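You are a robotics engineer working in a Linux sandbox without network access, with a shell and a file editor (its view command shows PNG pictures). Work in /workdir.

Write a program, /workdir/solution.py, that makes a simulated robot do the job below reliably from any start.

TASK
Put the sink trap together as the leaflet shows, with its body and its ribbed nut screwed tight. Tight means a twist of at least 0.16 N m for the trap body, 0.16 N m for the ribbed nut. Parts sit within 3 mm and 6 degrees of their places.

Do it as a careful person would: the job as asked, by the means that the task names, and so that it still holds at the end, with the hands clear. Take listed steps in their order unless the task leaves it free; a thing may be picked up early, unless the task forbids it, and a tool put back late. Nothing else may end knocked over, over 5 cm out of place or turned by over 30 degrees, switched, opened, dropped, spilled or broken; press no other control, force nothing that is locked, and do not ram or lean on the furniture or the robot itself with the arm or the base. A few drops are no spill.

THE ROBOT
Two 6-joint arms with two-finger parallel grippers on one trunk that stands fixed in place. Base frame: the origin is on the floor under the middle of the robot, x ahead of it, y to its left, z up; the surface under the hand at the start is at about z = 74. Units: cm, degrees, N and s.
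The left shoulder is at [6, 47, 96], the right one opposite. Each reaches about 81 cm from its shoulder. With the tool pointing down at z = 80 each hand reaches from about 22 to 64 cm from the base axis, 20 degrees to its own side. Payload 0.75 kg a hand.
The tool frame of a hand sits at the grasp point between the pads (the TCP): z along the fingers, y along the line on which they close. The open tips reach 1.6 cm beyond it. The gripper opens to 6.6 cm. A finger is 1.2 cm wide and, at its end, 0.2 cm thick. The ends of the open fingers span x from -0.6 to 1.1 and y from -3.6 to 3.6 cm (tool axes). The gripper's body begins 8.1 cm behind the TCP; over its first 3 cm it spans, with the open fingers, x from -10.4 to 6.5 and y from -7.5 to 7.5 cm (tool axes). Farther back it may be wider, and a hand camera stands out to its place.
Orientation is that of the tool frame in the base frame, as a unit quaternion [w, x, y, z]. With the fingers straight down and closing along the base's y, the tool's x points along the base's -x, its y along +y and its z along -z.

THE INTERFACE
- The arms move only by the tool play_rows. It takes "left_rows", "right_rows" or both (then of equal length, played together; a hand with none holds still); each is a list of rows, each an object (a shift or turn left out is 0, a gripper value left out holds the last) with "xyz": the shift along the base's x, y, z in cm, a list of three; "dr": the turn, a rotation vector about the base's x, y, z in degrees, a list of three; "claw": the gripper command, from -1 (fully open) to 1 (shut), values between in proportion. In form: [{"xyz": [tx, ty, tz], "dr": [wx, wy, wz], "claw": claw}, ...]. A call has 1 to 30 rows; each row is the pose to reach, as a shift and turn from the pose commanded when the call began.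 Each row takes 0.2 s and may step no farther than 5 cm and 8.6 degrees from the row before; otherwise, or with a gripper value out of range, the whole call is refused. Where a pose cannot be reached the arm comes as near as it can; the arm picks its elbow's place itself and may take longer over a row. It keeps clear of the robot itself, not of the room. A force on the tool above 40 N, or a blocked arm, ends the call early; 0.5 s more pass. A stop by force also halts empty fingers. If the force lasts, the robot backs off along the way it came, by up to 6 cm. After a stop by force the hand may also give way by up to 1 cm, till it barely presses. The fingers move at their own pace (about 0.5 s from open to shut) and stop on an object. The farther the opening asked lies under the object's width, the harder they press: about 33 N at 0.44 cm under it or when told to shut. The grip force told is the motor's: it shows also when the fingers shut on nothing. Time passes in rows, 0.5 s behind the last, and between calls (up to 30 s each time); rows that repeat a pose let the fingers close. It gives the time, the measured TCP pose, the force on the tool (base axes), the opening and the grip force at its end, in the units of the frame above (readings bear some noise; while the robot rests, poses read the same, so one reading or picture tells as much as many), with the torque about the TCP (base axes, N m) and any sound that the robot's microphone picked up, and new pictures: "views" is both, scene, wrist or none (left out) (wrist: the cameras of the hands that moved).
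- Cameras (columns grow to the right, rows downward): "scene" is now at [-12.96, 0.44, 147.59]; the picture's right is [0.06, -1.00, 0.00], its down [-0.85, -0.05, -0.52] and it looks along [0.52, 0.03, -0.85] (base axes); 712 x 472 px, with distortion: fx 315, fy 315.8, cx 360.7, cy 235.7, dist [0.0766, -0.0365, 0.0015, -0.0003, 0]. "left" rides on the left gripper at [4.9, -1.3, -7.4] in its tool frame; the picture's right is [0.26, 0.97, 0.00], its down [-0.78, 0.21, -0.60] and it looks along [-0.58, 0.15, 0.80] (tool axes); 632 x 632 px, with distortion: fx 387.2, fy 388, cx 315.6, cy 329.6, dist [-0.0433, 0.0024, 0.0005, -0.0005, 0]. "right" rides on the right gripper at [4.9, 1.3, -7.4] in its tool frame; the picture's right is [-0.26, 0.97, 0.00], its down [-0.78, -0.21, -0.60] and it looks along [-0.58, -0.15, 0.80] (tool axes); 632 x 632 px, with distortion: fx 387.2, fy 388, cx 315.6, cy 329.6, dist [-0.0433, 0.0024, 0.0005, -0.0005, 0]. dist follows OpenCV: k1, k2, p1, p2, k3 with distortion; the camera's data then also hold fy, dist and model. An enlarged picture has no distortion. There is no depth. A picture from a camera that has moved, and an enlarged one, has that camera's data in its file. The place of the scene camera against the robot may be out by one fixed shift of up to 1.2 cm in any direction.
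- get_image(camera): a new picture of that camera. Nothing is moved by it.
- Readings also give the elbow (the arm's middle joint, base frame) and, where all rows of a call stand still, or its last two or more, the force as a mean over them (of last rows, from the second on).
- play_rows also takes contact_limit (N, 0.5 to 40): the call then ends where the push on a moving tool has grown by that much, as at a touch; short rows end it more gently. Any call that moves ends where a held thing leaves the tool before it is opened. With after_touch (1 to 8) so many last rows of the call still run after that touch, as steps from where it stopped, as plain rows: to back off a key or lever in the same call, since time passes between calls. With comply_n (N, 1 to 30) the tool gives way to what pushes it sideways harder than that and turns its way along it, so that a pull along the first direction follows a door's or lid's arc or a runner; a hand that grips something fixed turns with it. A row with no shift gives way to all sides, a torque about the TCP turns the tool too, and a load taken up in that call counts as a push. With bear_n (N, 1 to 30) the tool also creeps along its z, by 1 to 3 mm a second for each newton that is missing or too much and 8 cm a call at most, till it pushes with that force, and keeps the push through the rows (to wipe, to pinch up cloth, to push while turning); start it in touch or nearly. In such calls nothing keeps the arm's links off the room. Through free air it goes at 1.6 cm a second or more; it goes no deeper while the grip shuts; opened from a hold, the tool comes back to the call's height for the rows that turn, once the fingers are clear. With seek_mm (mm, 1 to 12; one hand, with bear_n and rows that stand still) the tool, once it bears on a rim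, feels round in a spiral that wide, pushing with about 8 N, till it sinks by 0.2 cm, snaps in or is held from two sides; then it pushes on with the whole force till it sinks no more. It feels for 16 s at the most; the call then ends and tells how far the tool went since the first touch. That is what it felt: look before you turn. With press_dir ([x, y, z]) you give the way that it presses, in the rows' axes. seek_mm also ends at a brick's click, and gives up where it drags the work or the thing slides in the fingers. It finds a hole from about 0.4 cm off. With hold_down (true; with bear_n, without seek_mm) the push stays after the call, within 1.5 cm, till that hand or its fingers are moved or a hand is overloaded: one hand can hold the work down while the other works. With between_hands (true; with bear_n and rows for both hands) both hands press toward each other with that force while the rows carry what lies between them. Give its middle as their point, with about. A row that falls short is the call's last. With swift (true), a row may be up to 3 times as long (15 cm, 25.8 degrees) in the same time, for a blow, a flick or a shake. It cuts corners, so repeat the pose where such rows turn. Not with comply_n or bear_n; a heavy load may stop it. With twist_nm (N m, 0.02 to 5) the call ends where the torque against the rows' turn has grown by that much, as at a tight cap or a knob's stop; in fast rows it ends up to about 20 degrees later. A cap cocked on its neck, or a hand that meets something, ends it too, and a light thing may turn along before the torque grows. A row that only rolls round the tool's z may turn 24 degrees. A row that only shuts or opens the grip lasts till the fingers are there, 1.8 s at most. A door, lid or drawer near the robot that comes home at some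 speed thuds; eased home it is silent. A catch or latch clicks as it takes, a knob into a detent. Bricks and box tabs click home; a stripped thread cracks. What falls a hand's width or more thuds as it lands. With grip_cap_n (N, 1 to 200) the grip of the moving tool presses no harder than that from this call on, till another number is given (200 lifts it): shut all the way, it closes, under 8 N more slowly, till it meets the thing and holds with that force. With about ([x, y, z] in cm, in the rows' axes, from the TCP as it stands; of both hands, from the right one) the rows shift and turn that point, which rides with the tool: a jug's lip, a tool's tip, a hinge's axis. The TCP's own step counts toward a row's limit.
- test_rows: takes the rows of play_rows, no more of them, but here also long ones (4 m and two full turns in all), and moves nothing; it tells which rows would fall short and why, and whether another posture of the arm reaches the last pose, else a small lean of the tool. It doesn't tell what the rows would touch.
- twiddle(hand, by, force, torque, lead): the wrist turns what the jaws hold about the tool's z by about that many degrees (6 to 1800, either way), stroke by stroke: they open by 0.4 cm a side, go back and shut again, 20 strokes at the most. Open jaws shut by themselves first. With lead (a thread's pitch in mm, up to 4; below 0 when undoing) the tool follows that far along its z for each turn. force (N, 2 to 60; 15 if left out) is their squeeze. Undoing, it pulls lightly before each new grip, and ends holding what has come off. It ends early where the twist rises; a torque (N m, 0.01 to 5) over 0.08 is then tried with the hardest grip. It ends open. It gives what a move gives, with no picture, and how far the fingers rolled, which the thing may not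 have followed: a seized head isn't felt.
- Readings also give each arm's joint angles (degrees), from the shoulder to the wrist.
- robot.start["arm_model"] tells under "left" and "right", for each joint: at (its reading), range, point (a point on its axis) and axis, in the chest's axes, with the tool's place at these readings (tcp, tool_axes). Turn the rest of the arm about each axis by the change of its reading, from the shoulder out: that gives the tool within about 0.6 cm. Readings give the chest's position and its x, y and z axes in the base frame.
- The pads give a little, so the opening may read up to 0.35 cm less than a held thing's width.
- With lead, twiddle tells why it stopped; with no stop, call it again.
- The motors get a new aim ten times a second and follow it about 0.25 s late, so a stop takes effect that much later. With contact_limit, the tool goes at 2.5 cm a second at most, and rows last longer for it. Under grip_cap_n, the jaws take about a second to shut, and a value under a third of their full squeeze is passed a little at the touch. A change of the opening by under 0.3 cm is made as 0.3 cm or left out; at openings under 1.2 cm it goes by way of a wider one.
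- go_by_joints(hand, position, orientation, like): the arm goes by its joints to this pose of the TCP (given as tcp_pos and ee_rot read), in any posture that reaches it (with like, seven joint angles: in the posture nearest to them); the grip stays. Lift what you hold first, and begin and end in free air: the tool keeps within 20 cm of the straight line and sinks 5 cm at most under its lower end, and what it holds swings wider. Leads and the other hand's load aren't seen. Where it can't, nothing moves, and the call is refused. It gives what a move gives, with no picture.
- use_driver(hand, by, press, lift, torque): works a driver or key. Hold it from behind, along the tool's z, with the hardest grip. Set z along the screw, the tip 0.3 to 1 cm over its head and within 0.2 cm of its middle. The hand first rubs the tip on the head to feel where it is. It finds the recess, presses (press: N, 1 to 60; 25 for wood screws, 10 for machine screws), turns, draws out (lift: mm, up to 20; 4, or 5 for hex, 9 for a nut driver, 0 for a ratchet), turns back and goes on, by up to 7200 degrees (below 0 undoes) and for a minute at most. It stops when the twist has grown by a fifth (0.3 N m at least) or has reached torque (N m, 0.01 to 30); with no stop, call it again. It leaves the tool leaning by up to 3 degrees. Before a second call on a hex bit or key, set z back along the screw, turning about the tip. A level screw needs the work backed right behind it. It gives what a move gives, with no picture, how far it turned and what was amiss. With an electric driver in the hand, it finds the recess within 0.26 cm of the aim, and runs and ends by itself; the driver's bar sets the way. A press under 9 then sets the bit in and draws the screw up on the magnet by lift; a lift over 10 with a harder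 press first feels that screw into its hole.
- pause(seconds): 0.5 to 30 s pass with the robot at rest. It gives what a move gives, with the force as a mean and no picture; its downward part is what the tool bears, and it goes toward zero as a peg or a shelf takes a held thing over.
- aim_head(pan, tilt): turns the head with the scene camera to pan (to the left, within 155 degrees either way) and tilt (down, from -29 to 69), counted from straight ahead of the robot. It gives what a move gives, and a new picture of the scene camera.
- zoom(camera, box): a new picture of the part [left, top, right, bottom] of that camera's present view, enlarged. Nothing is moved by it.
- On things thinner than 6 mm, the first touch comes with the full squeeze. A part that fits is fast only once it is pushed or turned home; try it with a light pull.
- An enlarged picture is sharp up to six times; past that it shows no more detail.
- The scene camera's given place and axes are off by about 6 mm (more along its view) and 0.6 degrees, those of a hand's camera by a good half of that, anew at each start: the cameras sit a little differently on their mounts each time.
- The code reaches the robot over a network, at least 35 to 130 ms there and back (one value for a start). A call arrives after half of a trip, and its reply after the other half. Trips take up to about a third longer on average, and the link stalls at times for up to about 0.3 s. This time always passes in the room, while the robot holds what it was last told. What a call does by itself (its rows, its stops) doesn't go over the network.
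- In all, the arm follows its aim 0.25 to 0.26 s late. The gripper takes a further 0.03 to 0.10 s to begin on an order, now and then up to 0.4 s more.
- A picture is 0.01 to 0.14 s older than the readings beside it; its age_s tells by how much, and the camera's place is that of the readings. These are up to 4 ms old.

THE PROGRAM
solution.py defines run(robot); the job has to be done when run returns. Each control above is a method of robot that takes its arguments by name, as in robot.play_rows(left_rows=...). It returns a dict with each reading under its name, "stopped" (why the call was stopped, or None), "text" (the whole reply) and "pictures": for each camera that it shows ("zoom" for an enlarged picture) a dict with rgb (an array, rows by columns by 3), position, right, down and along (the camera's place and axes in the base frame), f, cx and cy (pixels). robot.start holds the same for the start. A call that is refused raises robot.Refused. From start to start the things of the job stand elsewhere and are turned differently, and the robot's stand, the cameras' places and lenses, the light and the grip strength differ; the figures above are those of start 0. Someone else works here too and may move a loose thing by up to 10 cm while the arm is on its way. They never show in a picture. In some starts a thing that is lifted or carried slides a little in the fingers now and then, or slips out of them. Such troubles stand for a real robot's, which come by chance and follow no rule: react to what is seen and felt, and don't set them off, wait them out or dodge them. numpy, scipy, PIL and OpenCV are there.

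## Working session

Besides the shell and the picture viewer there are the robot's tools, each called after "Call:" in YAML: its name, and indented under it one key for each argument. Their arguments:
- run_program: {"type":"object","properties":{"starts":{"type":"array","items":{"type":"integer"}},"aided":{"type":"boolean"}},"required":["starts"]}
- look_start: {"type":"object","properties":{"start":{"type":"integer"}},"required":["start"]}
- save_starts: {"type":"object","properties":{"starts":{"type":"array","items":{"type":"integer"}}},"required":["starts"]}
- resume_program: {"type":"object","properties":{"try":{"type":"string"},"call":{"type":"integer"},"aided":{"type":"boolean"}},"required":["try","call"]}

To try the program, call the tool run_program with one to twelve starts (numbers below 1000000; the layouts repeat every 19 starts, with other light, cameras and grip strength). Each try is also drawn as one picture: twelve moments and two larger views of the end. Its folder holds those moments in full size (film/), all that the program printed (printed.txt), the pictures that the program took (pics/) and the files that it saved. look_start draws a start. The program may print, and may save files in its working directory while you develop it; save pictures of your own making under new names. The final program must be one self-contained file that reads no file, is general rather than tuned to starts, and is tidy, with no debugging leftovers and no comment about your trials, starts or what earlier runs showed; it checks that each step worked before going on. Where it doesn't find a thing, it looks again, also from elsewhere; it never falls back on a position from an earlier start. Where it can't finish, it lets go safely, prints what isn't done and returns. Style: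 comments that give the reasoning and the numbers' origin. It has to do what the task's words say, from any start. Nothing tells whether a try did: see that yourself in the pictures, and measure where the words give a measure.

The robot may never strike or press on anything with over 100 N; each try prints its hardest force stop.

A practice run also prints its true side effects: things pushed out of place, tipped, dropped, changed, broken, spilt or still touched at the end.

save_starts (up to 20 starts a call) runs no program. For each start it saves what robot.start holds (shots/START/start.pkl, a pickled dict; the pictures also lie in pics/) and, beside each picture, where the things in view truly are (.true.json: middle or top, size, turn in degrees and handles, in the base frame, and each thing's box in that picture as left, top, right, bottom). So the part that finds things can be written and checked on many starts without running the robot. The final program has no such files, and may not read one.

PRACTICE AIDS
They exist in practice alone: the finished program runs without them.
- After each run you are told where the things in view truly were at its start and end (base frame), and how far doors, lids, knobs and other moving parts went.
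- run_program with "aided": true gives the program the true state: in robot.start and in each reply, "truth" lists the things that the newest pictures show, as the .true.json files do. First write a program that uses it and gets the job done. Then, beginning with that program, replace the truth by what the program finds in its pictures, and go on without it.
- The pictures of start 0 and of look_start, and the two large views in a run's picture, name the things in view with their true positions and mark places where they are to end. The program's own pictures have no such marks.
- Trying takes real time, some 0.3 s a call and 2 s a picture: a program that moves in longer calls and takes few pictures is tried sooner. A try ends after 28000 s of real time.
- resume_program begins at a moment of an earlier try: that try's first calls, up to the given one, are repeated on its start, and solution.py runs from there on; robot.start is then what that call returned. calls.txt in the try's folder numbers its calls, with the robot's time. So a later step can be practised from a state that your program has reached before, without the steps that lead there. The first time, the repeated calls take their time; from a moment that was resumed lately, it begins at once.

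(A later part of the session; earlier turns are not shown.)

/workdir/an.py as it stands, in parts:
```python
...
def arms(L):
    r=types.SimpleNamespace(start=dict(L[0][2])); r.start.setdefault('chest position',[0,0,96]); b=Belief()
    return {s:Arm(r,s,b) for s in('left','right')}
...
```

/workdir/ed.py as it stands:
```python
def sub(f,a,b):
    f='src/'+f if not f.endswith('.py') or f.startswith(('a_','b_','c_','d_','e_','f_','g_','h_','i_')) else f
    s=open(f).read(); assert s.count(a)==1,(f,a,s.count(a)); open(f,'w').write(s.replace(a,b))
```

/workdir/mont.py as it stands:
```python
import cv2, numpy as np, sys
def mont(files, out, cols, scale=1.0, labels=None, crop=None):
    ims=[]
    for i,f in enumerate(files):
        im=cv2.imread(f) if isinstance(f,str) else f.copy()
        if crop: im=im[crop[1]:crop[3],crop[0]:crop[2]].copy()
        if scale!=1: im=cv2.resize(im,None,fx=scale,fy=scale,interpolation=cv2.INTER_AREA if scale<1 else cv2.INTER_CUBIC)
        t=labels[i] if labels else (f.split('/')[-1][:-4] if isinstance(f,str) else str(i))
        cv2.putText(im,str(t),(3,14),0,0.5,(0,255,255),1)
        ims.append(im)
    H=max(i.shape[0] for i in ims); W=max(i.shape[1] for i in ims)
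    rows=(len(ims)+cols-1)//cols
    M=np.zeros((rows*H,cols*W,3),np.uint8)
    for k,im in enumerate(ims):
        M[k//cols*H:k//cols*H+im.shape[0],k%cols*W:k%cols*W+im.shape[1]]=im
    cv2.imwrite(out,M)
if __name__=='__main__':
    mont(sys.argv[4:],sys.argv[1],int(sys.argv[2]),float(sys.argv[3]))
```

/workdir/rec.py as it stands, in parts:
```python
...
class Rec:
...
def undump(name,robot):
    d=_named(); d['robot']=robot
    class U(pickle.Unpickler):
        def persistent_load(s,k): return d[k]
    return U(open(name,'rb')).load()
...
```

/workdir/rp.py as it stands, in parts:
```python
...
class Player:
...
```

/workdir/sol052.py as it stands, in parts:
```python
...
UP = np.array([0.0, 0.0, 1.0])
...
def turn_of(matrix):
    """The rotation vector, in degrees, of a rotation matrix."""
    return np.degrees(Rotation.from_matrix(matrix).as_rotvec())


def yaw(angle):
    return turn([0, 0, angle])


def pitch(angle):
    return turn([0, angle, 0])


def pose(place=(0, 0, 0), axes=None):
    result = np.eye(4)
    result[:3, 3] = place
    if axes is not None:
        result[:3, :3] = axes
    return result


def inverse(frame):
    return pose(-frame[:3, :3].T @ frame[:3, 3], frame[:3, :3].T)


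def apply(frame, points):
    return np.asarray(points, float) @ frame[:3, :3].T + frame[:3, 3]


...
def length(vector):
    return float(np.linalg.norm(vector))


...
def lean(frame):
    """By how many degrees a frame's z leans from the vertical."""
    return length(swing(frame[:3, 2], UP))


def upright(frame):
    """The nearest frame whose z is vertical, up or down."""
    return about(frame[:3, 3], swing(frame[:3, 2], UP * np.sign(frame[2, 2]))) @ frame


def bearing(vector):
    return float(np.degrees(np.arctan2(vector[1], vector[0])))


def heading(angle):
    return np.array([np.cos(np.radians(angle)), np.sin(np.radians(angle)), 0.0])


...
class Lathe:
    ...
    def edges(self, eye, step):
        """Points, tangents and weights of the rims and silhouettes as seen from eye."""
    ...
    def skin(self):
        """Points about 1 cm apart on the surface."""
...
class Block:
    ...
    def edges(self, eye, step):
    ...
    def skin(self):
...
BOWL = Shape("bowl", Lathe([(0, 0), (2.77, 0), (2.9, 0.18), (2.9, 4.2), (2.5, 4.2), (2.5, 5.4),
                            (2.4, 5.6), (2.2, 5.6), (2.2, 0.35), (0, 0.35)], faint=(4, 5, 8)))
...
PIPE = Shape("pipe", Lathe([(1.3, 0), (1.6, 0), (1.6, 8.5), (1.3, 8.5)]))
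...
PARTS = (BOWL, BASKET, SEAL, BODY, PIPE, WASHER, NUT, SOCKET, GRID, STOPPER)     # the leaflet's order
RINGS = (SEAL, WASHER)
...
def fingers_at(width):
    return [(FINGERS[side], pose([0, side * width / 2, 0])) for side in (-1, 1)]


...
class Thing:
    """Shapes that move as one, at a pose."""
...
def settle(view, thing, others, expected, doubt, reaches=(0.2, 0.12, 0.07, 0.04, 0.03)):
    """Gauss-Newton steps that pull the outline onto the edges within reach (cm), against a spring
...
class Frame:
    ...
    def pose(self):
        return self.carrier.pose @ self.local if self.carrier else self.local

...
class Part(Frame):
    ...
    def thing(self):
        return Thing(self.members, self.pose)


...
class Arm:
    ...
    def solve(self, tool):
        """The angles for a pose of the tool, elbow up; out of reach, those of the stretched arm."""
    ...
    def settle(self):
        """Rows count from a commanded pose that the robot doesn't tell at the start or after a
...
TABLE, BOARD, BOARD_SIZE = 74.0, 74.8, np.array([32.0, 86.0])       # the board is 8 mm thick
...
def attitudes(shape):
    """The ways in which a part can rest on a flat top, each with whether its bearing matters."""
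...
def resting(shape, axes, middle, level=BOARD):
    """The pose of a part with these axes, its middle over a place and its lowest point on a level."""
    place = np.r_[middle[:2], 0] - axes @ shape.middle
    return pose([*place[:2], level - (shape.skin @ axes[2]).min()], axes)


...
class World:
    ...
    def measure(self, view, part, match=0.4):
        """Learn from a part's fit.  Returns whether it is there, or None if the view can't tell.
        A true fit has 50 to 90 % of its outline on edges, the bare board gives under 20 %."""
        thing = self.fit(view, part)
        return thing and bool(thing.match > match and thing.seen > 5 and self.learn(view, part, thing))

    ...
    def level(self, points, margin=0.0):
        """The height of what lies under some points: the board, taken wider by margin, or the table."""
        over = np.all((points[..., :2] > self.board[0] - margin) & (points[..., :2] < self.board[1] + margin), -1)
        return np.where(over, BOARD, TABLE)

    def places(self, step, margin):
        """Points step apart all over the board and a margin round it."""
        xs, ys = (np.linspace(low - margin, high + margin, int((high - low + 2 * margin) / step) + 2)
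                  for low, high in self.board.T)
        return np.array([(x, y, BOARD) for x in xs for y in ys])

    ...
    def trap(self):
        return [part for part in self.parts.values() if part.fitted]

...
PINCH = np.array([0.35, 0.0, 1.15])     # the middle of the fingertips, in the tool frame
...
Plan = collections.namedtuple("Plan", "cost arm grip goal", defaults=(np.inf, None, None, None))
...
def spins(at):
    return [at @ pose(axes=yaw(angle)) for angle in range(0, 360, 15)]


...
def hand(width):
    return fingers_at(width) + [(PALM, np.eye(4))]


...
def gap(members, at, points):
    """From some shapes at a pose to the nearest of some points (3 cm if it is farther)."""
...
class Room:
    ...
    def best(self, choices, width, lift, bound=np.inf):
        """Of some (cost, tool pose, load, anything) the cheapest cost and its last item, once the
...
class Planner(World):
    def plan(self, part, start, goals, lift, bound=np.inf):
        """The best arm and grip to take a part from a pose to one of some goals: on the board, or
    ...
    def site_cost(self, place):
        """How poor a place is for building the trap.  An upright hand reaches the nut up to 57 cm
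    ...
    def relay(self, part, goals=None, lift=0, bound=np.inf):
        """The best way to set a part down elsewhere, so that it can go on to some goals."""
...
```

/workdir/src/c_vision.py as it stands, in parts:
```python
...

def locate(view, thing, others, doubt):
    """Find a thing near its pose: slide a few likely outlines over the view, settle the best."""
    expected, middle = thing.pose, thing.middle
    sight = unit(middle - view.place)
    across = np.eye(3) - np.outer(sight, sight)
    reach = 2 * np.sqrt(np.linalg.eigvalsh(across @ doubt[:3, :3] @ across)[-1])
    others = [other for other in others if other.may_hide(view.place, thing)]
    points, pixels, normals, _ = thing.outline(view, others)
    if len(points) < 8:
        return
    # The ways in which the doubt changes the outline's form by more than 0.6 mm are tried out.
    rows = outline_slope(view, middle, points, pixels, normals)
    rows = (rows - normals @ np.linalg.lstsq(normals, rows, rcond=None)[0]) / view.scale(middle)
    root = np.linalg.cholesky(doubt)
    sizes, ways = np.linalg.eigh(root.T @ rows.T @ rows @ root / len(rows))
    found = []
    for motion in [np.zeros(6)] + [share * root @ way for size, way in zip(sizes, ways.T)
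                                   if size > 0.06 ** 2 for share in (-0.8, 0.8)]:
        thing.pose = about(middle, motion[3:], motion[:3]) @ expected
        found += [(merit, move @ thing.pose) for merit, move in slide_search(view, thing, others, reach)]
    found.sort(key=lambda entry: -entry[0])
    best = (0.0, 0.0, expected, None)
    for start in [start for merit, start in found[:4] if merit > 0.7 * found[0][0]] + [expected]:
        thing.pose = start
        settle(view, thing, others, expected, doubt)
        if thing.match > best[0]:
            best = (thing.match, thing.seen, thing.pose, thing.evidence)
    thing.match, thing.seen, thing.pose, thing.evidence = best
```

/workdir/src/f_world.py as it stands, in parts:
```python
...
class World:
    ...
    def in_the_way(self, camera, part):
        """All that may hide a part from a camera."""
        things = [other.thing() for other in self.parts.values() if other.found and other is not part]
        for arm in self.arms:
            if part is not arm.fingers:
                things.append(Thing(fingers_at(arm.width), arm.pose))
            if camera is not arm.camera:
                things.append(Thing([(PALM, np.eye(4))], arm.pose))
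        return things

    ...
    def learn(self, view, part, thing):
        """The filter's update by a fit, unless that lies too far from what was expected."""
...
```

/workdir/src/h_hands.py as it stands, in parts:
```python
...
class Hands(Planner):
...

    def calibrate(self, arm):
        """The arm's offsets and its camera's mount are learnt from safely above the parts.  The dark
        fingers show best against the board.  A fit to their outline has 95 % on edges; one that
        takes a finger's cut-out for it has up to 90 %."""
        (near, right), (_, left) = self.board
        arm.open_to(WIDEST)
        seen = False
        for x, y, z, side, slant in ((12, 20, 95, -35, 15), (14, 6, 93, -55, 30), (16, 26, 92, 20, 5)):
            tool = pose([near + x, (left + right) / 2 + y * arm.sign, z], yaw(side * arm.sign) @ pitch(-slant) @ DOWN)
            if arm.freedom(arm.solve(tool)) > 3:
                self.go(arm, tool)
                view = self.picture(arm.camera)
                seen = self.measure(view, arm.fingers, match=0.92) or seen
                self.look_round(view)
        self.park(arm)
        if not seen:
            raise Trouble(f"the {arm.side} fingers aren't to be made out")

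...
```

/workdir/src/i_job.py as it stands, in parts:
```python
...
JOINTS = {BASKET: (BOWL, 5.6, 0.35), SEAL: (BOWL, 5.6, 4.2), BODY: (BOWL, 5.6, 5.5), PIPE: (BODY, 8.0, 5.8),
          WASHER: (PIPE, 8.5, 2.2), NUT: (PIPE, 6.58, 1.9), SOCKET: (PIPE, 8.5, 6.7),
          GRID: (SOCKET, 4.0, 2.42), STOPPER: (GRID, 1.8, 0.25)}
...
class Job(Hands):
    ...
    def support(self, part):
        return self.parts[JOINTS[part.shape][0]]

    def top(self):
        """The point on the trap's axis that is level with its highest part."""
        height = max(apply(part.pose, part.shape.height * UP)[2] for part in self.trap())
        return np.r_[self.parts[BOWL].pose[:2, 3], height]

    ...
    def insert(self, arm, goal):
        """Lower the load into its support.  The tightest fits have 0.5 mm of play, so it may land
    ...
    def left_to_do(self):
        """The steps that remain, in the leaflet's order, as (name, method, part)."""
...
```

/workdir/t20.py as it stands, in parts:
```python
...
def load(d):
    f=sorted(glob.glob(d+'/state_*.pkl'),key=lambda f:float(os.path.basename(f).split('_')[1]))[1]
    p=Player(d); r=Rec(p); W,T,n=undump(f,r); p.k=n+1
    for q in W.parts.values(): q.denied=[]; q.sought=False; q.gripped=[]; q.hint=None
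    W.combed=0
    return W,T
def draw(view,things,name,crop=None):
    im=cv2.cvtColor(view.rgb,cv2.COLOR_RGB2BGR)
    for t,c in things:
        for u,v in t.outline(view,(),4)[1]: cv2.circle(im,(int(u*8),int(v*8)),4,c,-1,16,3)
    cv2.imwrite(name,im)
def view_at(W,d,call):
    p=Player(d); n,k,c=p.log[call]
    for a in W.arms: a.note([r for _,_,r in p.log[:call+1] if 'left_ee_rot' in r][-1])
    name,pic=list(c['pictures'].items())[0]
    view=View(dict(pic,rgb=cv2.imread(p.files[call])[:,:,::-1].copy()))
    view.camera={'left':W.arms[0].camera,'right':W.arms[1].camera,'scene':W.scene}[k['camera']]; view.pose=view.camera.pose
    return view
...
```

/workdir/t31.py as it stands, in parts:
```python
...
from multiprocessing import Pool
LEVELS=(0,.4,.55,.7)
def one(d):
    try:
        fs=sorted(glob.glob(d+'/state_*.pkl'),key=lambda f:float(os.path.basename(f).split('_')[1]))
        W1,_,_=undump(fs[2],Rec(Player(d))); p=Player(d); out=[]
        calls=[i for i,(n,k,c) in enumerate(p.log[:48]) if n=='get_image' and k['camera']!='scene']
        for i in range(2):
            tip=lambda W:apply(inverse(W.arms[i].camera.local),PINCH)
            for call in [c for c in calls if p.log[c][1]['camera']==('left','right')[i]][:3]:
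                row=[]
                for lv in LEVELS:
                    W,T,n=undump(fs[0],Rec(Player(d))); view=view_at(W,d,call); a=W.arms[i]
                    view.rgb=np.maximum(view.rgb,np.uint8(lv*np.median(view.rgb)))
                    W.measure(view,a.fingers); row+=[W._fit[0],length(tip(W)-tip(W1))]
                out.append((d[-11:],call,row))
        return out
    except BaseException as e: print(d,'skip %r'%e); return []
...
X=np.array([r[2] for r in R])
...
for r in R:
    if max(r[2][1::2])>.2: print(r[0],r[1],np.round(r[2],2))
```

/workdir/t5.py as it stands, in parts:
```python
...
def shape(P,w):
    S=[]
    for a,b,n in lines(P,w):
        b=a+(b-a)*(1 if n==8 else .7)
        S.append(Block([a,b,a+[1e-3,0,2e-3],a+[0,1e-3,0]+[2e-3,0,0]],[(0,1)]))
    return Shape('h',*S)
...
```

```bash
cd /workdir && cat > t32.py <<'EOF'
from t20 import *
import t20,inspect
src=open('src/c_vision.py').read(); src=src[src.index('def locate'):]
src=src.replace("found[:4] if merit > 0.7 * found[0][0]] + [expected]:","found[:30]] + [expected]:").replace("        if thing.match > best[0]:","        print('%.2f'%thing.match,end=' ')\n        if thing.match > best[0]:").replace("    best = (0.0,","    print([round(m,2) for m,_ in found])\n    best = (0.0,")
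exec(src,t20.__dict__)
for d,call,i in (('runs/054_start200',14,0),('runs/054_start200',16,0),('runs/054_start200',18,0),('runs/050_start64',24,1)):
    fs=sorted(glob.glob(d+'/state_*.pkl'),key=lambda f:float(os.path.basename(f).split('_')[1]))
    W,T,n=undump(fs[0],Rec(Player(d))); view=view_at(W,d,call); W.measure(view,W.arms[i].fingers); print()
EOF
OMP_NUM_THREADS=1 python3 t32.py
```

```text
[0.83, 0.79, 0.78, 0.76, 0.67, 0.64, 0.62, 0.6, 0.59, 0.58, 0.57, 0.45, 0.36, 0.36, 0.36]
0.89 0.89 0.89 0.89 0.81 0.62 0.81 0.59 0.58 0.58 0.81 0.48 0.41 0.45 0.31 0.89 
[0.77, 0.72, 0.71, 0.68, 0.59, 0.59, 0.54, 0.53, 0.5, 0.5, 0.48, 0.45, 0.45, 0.38, 0.37]
0.88 0.88 0.88 0.88 0.78 0.79 0.56 0.78 0.72 0.78 0.63 0.52 0.52 0.44 0.78 0.79 
[0.9, 0.85, 0.84, 0.84, 0.82, 0.81, 0.8, 0.77, 0.65, 0.61, 0.61, 0.6, 0.33, 0.33, 0.31]
0.91 0.91 0.91 0.87 0.91 0.60 0.87 0.87 0.91 0.58 0.59 0.59 0.31 0.31 0.30 0.86 
[0.8, 0.74, 0.74, 0.69, 0.68, 0.67, 0.63, 0.5, 0.5, 0.49, 0.47, 0.46, 0.44, 0.3, 0.3]
0.91 0.91 0.86 0.83 0.91 0.91 0.83 0.60 0.70 0.47 0.83 0.47 0.47 0.30 0.28 0.47 
```

```bash
cd /workdir && cat > /tmp/e.py <<'EOF'
import sys; sys.path.insert(0,'/workdir')
from ed import sub
sub('src/h_hands.py','''    def calibrate(self, arm):
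        """The arm's offsets and its camera's mount are learnt from safely above the parts.  The dark
        fingers show best against the board.  A fit to their outline has 95 % on edges; one that
        takes a finger's cut-out for it has up to 90 %."""
''','''    def see_fingers(self, view, arm):
        """Learn a camera's mount from its own hand.  A fit to the fingers' outline has 95 % on edges.
        One that takes a cut-out for it has up to 90 %, so fits from all over the doubt compete."""
        _, doubt, floor = self.doubt(arm.camera, arm.fingers)
        things = [Thing(arm.fingers.members, arm.pose @ pose(shift))
                  for shift in itertools.product((0, -0.4, 0.4), repeat=3)]
        for thing in things:
            settle(view, thing, (), arm.pose, 2.5 * doubt + 9 * floor)
        best = max(things, key=lambda thing: thing.match)
        return best.match > 0.92 and self.learn(view, arm.fingers, best)

    def calibrate(self, arm):
        """The arm's offsets and its camera's mount are learnt from safely above the parts, where the
        dark fingers show well against the board."""
''')
sub('src/h_hands.py','''seen = self.measure(view, arm.fingers, match=0.92) or seen''','''seen = self.see_fingers(view, arm) or seen''')
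sub('src/f_world.py','''            if part is not arm.fingers:
                things.append(Thing(fingers_at(arm.width), arm.pose))
''','''            things.append(Thing(fingers_at(arm.width), arm.pose))
''')
EOF
python3 /tmp/e.py; python3 - <<'EOF'
s=open('/workdir/t31.py').read()
s=s.replace("LEVELS=(0,.4,.55,.7)","LEVELS=(0,)").replace("view.rgb=np.maximum(view.rgb,np.uint8(lv*np.median(view.rgb)))","ms=[]; L=W.learn; W.learn=lambda v,p,t:(ms.append(t.match),L(v,p,t))[1]")
s=s.replace("W.measure(view,a.fingers); row+=[W._fit[0],length(tip(W)-tip(W1))]","t0=time.process_time(); ok=W.see_fingers(view,a); row+=[ms[0] if ok else 0,length(tip(W)-tip(W1)) if ok else 0,time.process_time()-t0]")
s=s.replace("if max(r[2][1::2])>.2:","if r[2][1]>.2 or not r[2][0]:")+"print(X[:,2].mean())\n"
open('/workdir/t33.py','w').write(s)
EOF
OMP_NUM_THREADS=1 python3 t33.py '050*' '051*' '054*'
```

```text
0 n 216 bad 0 [] good match pct [0.   0.   0.   0.97] err [0.02 0.04 0.09]
050_start30 26 [0.   0.   0.33]
050_start50 16 [0.   0.   0.33]
050_start64 16 [0.   0.   0.33]
050_start64 24 [0.   0.   0.33]
050_start78 24 [0.   0.   0.36]
050_start78 26 [0.   0.   0.36]
050_start87 16 [0.   0.   0.36]
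/051_start1 16 [0.   0.   0.37]
051_start13 16 [0.   0.   0.31]
051_start17 16 [0.   0.   0.37]
051_start17 26 [0.   0.   0.31]
/051_start5 16 [0.   0.   0.34]
/051_start5 26 [0.   0.   0.32]
051_start58 16 [0.   0.   0.32]
051_start80 26 [0.   0.   0.37]
54_start200 14 [0.   0.   0.32]
54_start200 16 [0.   0.   0.31]
54_start200 18 [0.   0.   0.33]
54_start201 16 [0.   0.   0.35]
54_start207 16 [0.   0.   0.32]
54_start208 16 [0.   0.   0.28]
54_start208 26 [0.  0.  0.3]
54_start211 16 [0.   0.   0.31]
0.3350122378842592
```

```bash
cd /workdir && cat > t34.py <<'EOF'
from t20 import *
ims=[]
for d,call,i in (('runs/054_start200',14,0),('runs/054_start200',18,0),('runs/050_start64',24,1)):
    fs=sorted(glob.glob(d+'/state_*.pkl'),key=lambda f:float(os.path.basename(f).split('_')[1]))
    W1,_,_=undump(fs[3],Rec(Player(d)))
    W,T,n=undump(fs[0],Rec(Player(d))); view=view_at(W,d,call); arm=W.arms[i]
    true=arm.camera.local@inverse(W1.arms[i].camera.local); print('true shift',apply(true,PINCH)-PINCH,turn_of(true[:3,:3]))
    _,doubt,floor=W.doubt(arm.camera,arm.fingers); print(np.sqrt(np.diag(doubt)))
    out=[]
    for shift in itertools.product((0,-.4,.4),repeat=3):
        t=Thing(arm.fingers.members,arm.pose@pose(shift)); settle(view,t,(),arm.pose,2.5*doubt+9*floor); out.append((round(t.match,2),shift,t))
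    out.sort(key=lambda o:-o[0]); print([(o[0],) for o in out]); print(apply(inverse(arm.pose)@out[0][2].pose,PINCH)-PINCH)
    t=Thing(arm.fingers.members,arm.pose@true); settle(view,t,(),arm.pose,2.5*doubt+9*floor); print('from true',t.match,apply(inverse(arm.pose)@t.pose,PINCH)-PINCH)
    draw(view,[(out[0][2],(0,0,255)),(Thing(arm.fingers.members,arm.pose@true),(0,255,0))],'v/f%d.png'%len(ims)); ims.append('v/f%d.png'%len(ims))
from mont import mont
mont(ims,'v/m.png',3,1.0)
EOF
OMP_NUM_THREADS=1 python3 t34.py
```

```text
true shift [-0.56  0.14  0.9 ] [-0.03  0.33  0.2 ]
[0.31 0.31 0.4  0.3  0.3  0.3 ]
[(np.float64(0.89),), (np.float64(0.89),), (np.float64(0.89),), (np.float64(0.89),), (np.float64(0.89),), (np.float64(0.81),), (np.float64(0.81),), (np.float64(0.81),), (np.float64(0.81),), (np.float64(0.78),), (np.float64(0.71),), (np.float64(0.71),), (np.float64(0.67),), (np.float64(0.66),), (np.float64(0.64),), (np.float64(0.61),), (np.float64(0.49),), (np.float64(0.49),), (np.float64(0.48),), (np.float64(0.48),), (np.float64(0.48),), (np.float64(0.36),), (np.float64(0.35),), (np.float64(0.34),), (np.float64(0.32),), (np.float64(0.31),), (np.float64(0.3),)]
[-0.36 -0.16  0.2 ]
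from true 0.9669700536011329 [-0.6   0.15  0.95]
true shift [-0.56  0.14  0.9 ] [-0.03  0.33  0.2 ]
[0.3 0.3 0.4 0.3 0.3 0.3]
[(np.float64(0.91),), (np.float64(0.91),), (np.float64(0.91),), (np.float64(0.91),), (np.float64(0.91),), (np.float64(0.87),), (np.float64(0.87),), (np.float64(0.87),), (np.float64(0.87),), (np.float64(0.87),), (np.float64(0.86),), (np.float64(0.86),), (np.float64(0.77),), (np.float64(0.7),), (np.float64(0.7),), (np.float64(0.61),), (np.float64(0.52),), (np.float64(0.52),), (np.float64(0.51),), (np.float64(0.5),), (np.float64(0.48),), (np.float64(0.48),), (np.float64(0.48),), (np.float64(0.35),), (np.float64(0.35),), (np.float64(0.34),), (np.float64(0.34),)]
[-0.36 -0.17  0.2 ]
from true 0.9837150159275797 [-0.61  0.15  0.95]
true shift [-0.62 -0.48  0.62] [0.22 0.04 0.19]
[0.31 0.32 0.38 0.3  0.3  0.3 ]
[(np.float64(0.91),), (np.float64(0.91),), (np.float64(0.91),), (np.float64(0.91),), (np.float64(0.91),), (np.float64(0.91),), (np.float64(0.86),), (np.float64(0.86),), (np.float64(0.5),), (np.float64(0.49),), (np.float64(0.48),), (np.float64(0.47),), (np.float64(0.47),), (np.float64(0.47),), (np.float64(0.47),), (np.float64(0.47),), (np.float64(0.47),), (np.float64(0.47),), (np.float64(0.29),), (np.float64(0.29),), (np.float64(0.28),), (np.float64(0.27),), (np.float64(0.27),), (np.float64(0.26),), (np.float64(0.26),), (np.float64(0.25),), (np.float64(0.22),)]
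[-0.45 -0.18  0.03]
from true 0.9210573276103576 [-0.66 -0.49  0.67]
```

View /workdir/v/m.png

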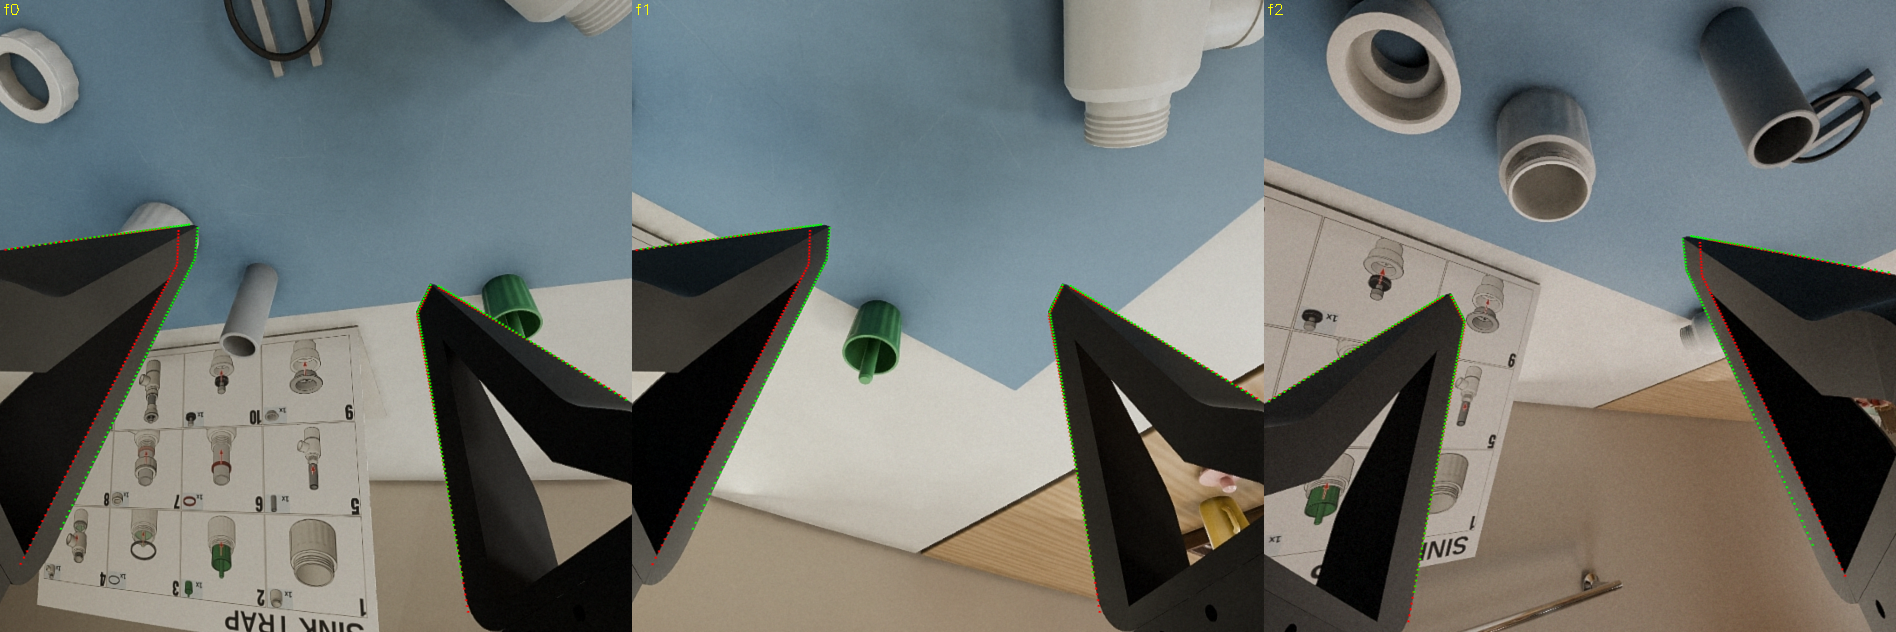

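```bash
cd /workdir && cat > t35.py <<'EOF'
from t20 import *
X=[]
for d in sorted(glob.glob('runs/05[014]*')):
    fs=sorted(glob.glob(d+'/state_*.pkl'),key=lambda f:float(os.path.basename(f).split('_')[1]))
    class R: pass
    W1,_,_=undump(fs[3],R()); W,_,_=undump(fs[0],R())
    for a,b in zip(W.arms,W1.arms):
        e=inverse(a.camera.local)@b.camera.local; X.append(np.r_[e[:3,3],turn_of(e[:3,:3])])
X=np.array(X); print(X.mean(0),X.std(0),np.abs(X).max(0)); print(np.sort(X[:,2]))
EOF
OMP_NUM_THREADS=1 python3 t35.py
```

```text
[-0.01  0.02 -0.19 -0.1   0.03 -0.02] [0.17 0.19 0.41 0.19 0.18 0.2 ] [0.43 0.53 1.07 0.5  0.42 0.46]
[-1.07 -0.99 -0.93 -0.9  -0.78 -0.78 -0.77 -0.74 -0.62 -0.58 -0.58 -0.52 -0.52 -0.51 -0.49 -0.49 -0.49 -0.49 -0.48 -0.47 -0.45 -0.41 -0.4  -0.4  -0.39 -0.36 -0.36 -0.36 -0.35 -0.33 -0.33 -0.28 -0.27 -0.27 -0.26 -0.23
 -0.21 -0.21 -0.18 -0.17 -0.16 -0.14 -0.13 -0.11 -0.1  -0.09 -0.06 -0.06 -0.06 -0.05 -0.01  0.01  0.08  0.08  0.09  0.1   0.1   0.15  0.16  0.18  0.2   0.23  0.34  0.35  0.36  0.43  0.46  0.55  0.56  0.69  0.69  0.79]
```

```bash
cd /workdir && cat > /tmp/e.py <<'EOF'
import sys; sys.path.insert(0,'/workdir')
from ed import sub
sub('src/h_hands.py','''        One that takes a cut-out for it has up to 90 %, so fits from all over the doubt compete."""
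        _, doubt, floor = self.doubt(arm.camera, arm.fingers)
        things = [Thing(arm.fingers.members, arm.pose @ pose(shift))
                  for shift in itertools.product((0, -0.4, 0.4), repeat=3)]
''','''        One that takes a cut-out for it has up to 90 %, so fits from all over the doubt compete; that
        is largest along the view."""
        _, doubt, floor = self.doubt(arm.camera, arm.fingers)
        things = [Thing(arm.fingers.members, pose(view.pose[:3, :3] @ shift) @ arm.pose)
                  for shift in itertools.product((-0.3, 0, 0.3), (-0.3, 0, 0.3), np.linspace(-1.5, 1.5, 7))]
''')
EOF
python3 /tmp/e.py; OMP_NUM_THREADS=1 python3 t33.py '050*' '051*' '054*' | tr '\n' ';'
```

```text
0 n 216 bad 0 [] good match pct [0.   0.   0.92 0.97] err [0.02 0.04 0.09];050_start30 26 [0.   0.   0.69];050_start50 16 [0.   0.   0.67];050_start64 16 [0.   0.   0.69];050_start78 24 [0.   0.   0.69];050_start78 26 [0.   0.   0.72];050_start87 16 [0.   0.   0.67];/051_start1 16 [0.   0.   0.65];051_start13 16 [0.   0.   0.69];051_start17 16 [0.   0.   0.68];051_start17 26 [0.   0.   0.67];/051_start5 16 [0.   0.   0.69];/051_start5 26 [0.   0.   0.63];051_start58 16 [0.   0.   0.69];051_start80 26 [0.   0.   0.67];54_start201 16 [0.   0.   0.67];54_start207 16 [0.   0.   0.64];54_start208 16 [0.   0.   0.66];54_start208 26 [0.   0.   0.65];54_start211 16 [0.   0.   0.64];0.6773368398240739;
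```

```bash
cd /workdir && cat > t36.py <<'EOF'
from t20 import *
from multiprocessing import Pool
def state(d,shape):
    for f in sorted(glob.glob(d+'/state_*.pkl'),key=lambda f:float(os.path.basename(f).split('_')[1]))[1:]:
        class R: pass
        W,T,n=undump(f,R())
        if W.left_to_do()[0][0]=='fit the '+shape.name: break
    for a in W.arms: a.read=a.solve(a.parking)-a.offset.value; a.width=6.6
    return W
def one(arg):
    d,k,seed=arg; shape=PARTS[k]; rng=np.random.default_rng(seed); W=state(d,shape); part=W.parts[shape]; bowl=W.parts[BOWL]
    ways=[a for a,_ in attitudes(shape)]; axes=yaw(rng.uniform(0,360))@ways[rng.integers(len(ways))]; side=rng.uniform(0,360); want=rng.uniform(0,1)
    for r in np.arange(3,15,.1):
        part.local=resting(shape,axes,bowl.pose[:3,3]+r*heading(side))
        if min(gap(o.members,o.pose,skin(part.members,part.pose)) for o in W.trap())>want: break
    if W.level(part.thing().middle,-2)<BOARD or min([gap(o.members,o.pose,skin(part.members,part.pose)) for o in W.parts.values() if o is not part]+[gap(part.members,part.pose,np.concatenate(W.bars))])<0: return ''
    support,(_,entry,rest)=W.support(part),JOINTS[shape]
    goals=spins(upright(support.pose)@pose((entry+.7 if shape in RINGS else rest)*UP)); lift=W.top()[2]+2-goals[0][2,3]
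    if shape is PIPE and lean(part.pose)>45 and part.pose[0,2]>0: part.local=part.local@pose(PIPE.height*UP,pitch(180))
    t0=time.time(); plan=W.plan(part,part.pose,goals,lift); relay=W.relay(part,goals,lift,plan.cost-2) if plan.cost>6 else Plan()
    s='%s %-8s side %3.0f lean %3.0f bear %4.0f gap %.1f plan %.1f relay %.1f'%(d[-3:],shape.name,side,lean(part.pose),bearing(axes[:,2]),want,plan.cost,relay.cost)
    if not plan.arm and not relay.arm:
        best=min(W.places(1.0,-4.2),key=W.site_cost); s+=' ** any relay %.1f; trap: site %.1f->%.1f move %.1f'%(W.relay(part).cost,W.site_cost(bowl.pose[:3,3]),W.site_cost(best),W.plan(bowl,bowl.pose,spins(pose(best)),0).cost)
    return s+' %.0fs'%(time.time()-t0)
if __name__=='__main__':
  ds=sorted(glob.glob('runs/050*'))
  with Pool(3) as p:
    for l in p.imap(one,[(ds[(i*5+k)%12],k,100*k+i) for k in range(1,10) for i in range(9)]):
        if l: print(l,flush=True)
EOF
nproc; OMP_NUM_THREADS=1 timeout 560 python3 t36.py
```

```text
2
t26 basket   side 104 lean   0 bear    0 gap 0.0 plan 1.1 relay inf 0s
t78 basket   side 283 lean  87 bear  -20 gap 0.6 plan 9.5 relay inf 5s
t91 basket   side 297 lean  87 bear   58 gap 0.3 plan inf relay inf ** any relay inf; trap: site 107.0->2.9 move 1.9 8s
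t64 basket   side  66 lean   0 bear    0 gap 0.9 plan 0.8 relay inf 0s
t85 basket   side  78 lean   0 bear    0 gap 0.1 plan 0.8 relay inf 0s
t80 basket   side  44 lean   0 bear    0 gap 0.5 plan 0.7 relay inf 0s
t68 basket   side  42 lean  87 bear  -52 gap 0.4 plan 6.2 relay inf 4s
t80 seal     side 193 lean   0 bear    0 gap 0.5 plan 1.8 relay inf 1s
t87 seal     side 292 lean   0 bear    0 gap 0.6 plan 1.8 relay inf 1s
t50 seal     side  82 lean   0 bear    0 gap 0.8 plan 1.7 relay inf 1s
t26 body     side 359 lean  25 bear  -86 gap 0.6 plan 0.8 relay inf 0s
t85 body     side  54 lean   0 bear    0 gap 0.9 plan 0.2 relay inf 0s
t80 body     side 306 lean  90 bear  -23 gap 0.5 plan 9.2 relay inf 5s
t64 pipe     side 352 lean   0 bear    0 gap 0.4 plan 2.5 relay inf 1s
t85 pipe     side  21 lean   0 bear    0 gap 0.9 plan 2.1 relay inf 1s
t30 pipe     side  87 lean   0 bear    0 gap 0.3 plan 1.3 relay inf 0s
t80 pipe     side 100 lean   0 bear    0 gap 0.9 plan 0.6 relay inf 0s
t87 pipe     side 353 lean  90 bear   26 gap 0.5 plan 13.8 relay inf 5s
t50 pipe     side 353 lean  90 bear   58 gap 0.5 plan inf relay inf ** any relay inf; trap: site 106.2->2.3 move 10.3 11s
t83 pipe     side  76 lean   0 bear    0 gap 0.0 plan 1.2 relay inf 0s
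t68 washer   side 307 lean   0 bear    0 gap 0.6 plan inf relay inf ** any relay inf; trap: site 106.9->0.6 move 17.0 9s
t83 washer   side  89 lean   0 bear    0 gap 0.7 plan 3.8 relay inf 1s
t26 washer   side   9 lean   0 bear    0 gap 0.6 plan 3.3 relay inf 1s
t78 washer   side 253 lean   0 bear    0 gap 0.0 plan 5.2 relay inf 1s
t64 washer   side  85 lean   0 bear    0 gap 0.6 plan 4.5 relay inf 1s
t85 washer   side  79 lean   0 bear    0 gap 0.9 plan inf relay inf ** any relay inf; trap: site 105.7->1.9 move 20.9 11s
t78 nut      side 294 lean   0 bear   77 gap 0.9 plan inf relay inf ** any relay inf; trap: site 105.7->0.1 move 15.3 14s
t64 nut      side 296 lean  90 bear   98 gap 0.5 plan inf relay 17.0 7s
t85 nut      side  65 lean   0 bear   71 gap 0.4 plan inf relay inf ** any relay inf; trap: site 106.7->3.2 move inf 16s
t30 nut      side   3 lean   0 bear   84 gap 0.2 plan inf relay inf ** any relay inf; trap: site 108.0->0.6 move inf 16s
t80 nut      side 217 lean  90 bear   40 gap 0.5 plan inf relay 21.7 4s
t12 nut      side  10 lean   0 bear  -81 gap 0.4 plan inf relay inf ** any relay inf; trap: site 106.4->2.6 move 13.2 16s
t68 nut      side 356 lean  90 bear -128 gap 0.0 plan inf relay inf ** any relay inf; trap: site 108.3->0.6 move inf 10s
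t87 nut      side  85 lean   0 bear    0 gap 0.4 plan 3.5 relay inf 1s
t80 socket   side 334 lean  79 bear   92 gap 0.5 plan inf relay inf ** any relay inf; trap: site 110.7->2.8 move 13.1 9s
t12 socket   side 285 lean  79 bear  -28 gap 1.0 plan 2.8 relay inf 0s
t91 socket   side 329 lean   0 bear  163 gap 0.1 plan inf relay inf ** any relay inf; trap: site 107.9->0.3 move inf 15s
t26 grid     side  90 lean   0 bear    0 gap 0.4 plan 3.4 relay inf 1s
t78 grid     side  35 lean   0 bear   -1 gap 0.1 plan inf relay inf ** any relay inf; trap: site 107.4->4.7 move 15.4 5s
t64 grid     side 350 lean   0 bear    0 gap 0.1 plan 2.2 relay inf 1s
t80 grid     side 155 lean   0 bear -108 gap 0.8 plan inf relay inf ** any relay inf; trap: site 109.7->1.4 move 14.9 5s
t85 stopper  side 327 lean 109 bear    2 gap 0.2 plan 12.0 relay inf 4s
t80 stopper  side 287 lean 109 bear   73 gap 0.6 plan inf relay inf ** any relay inf; trap: site 110.1->0.0 move 13.5 6s
t87 stopper  side  90 lean 109 bear  -14 gap 0.0 plan inf relay inf ** any relay inf; trap: site 109.0->0.0 move 12.2 9s
t26 stopper  side 333 lean   0 bear    0 gap 0.9 plan 2.5 relay inf 1s
```

```bash
cd /workdir && ls && wc -l src/*
```

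```text
an.py
build.py
chk.py
dev.py
ed.py
finger.pkl
last.sh
lg.sh
lib0.py
mont.py
off.py
p1.py
p10.py
p11.py
p12.py
p13.py
p2.py
p3.py
p4.py
p5.py
p6.py
p7.py
p8.py
p9.py
pc.py
pics
pm.py
poses.pkl
prof.py
pt.py
rec.py
rp.py
runs
shots
sol046.py
sol052.py
solution.py
src
src_bak_048
src_bak_049
src_bak_050
src_bak_052
src_old
start0
t1.py
t10.py
t11.py
t12.py
t13.py
t14.py
t15.py
t16.py
t17.py
t18.py
t2.py
t20.py
t21.py
t22.py
t23.py
t24.py
t25.py
t26.py
t27.py
t28.py
t29.py
t3.py
t30.py
t31.py
t32.py
t33.py
t34.py
t35.py
t36.py
t4.py
t5.py
t6.py
t7.py
t8.py
t9.py
v
x1.py
x2.py
x3.py
x4.py
x5.py
    95 src/a_geom.py
   187 src/b_shapes.py
   295 src/c_vision.py
   102 src/d_belief.py
   255 src/e_arm.py
   283 src/f_world.py
   230 src/g_plan.py
   287 src/h_hands.py
   458 src/i_job.py
  2192 total
```

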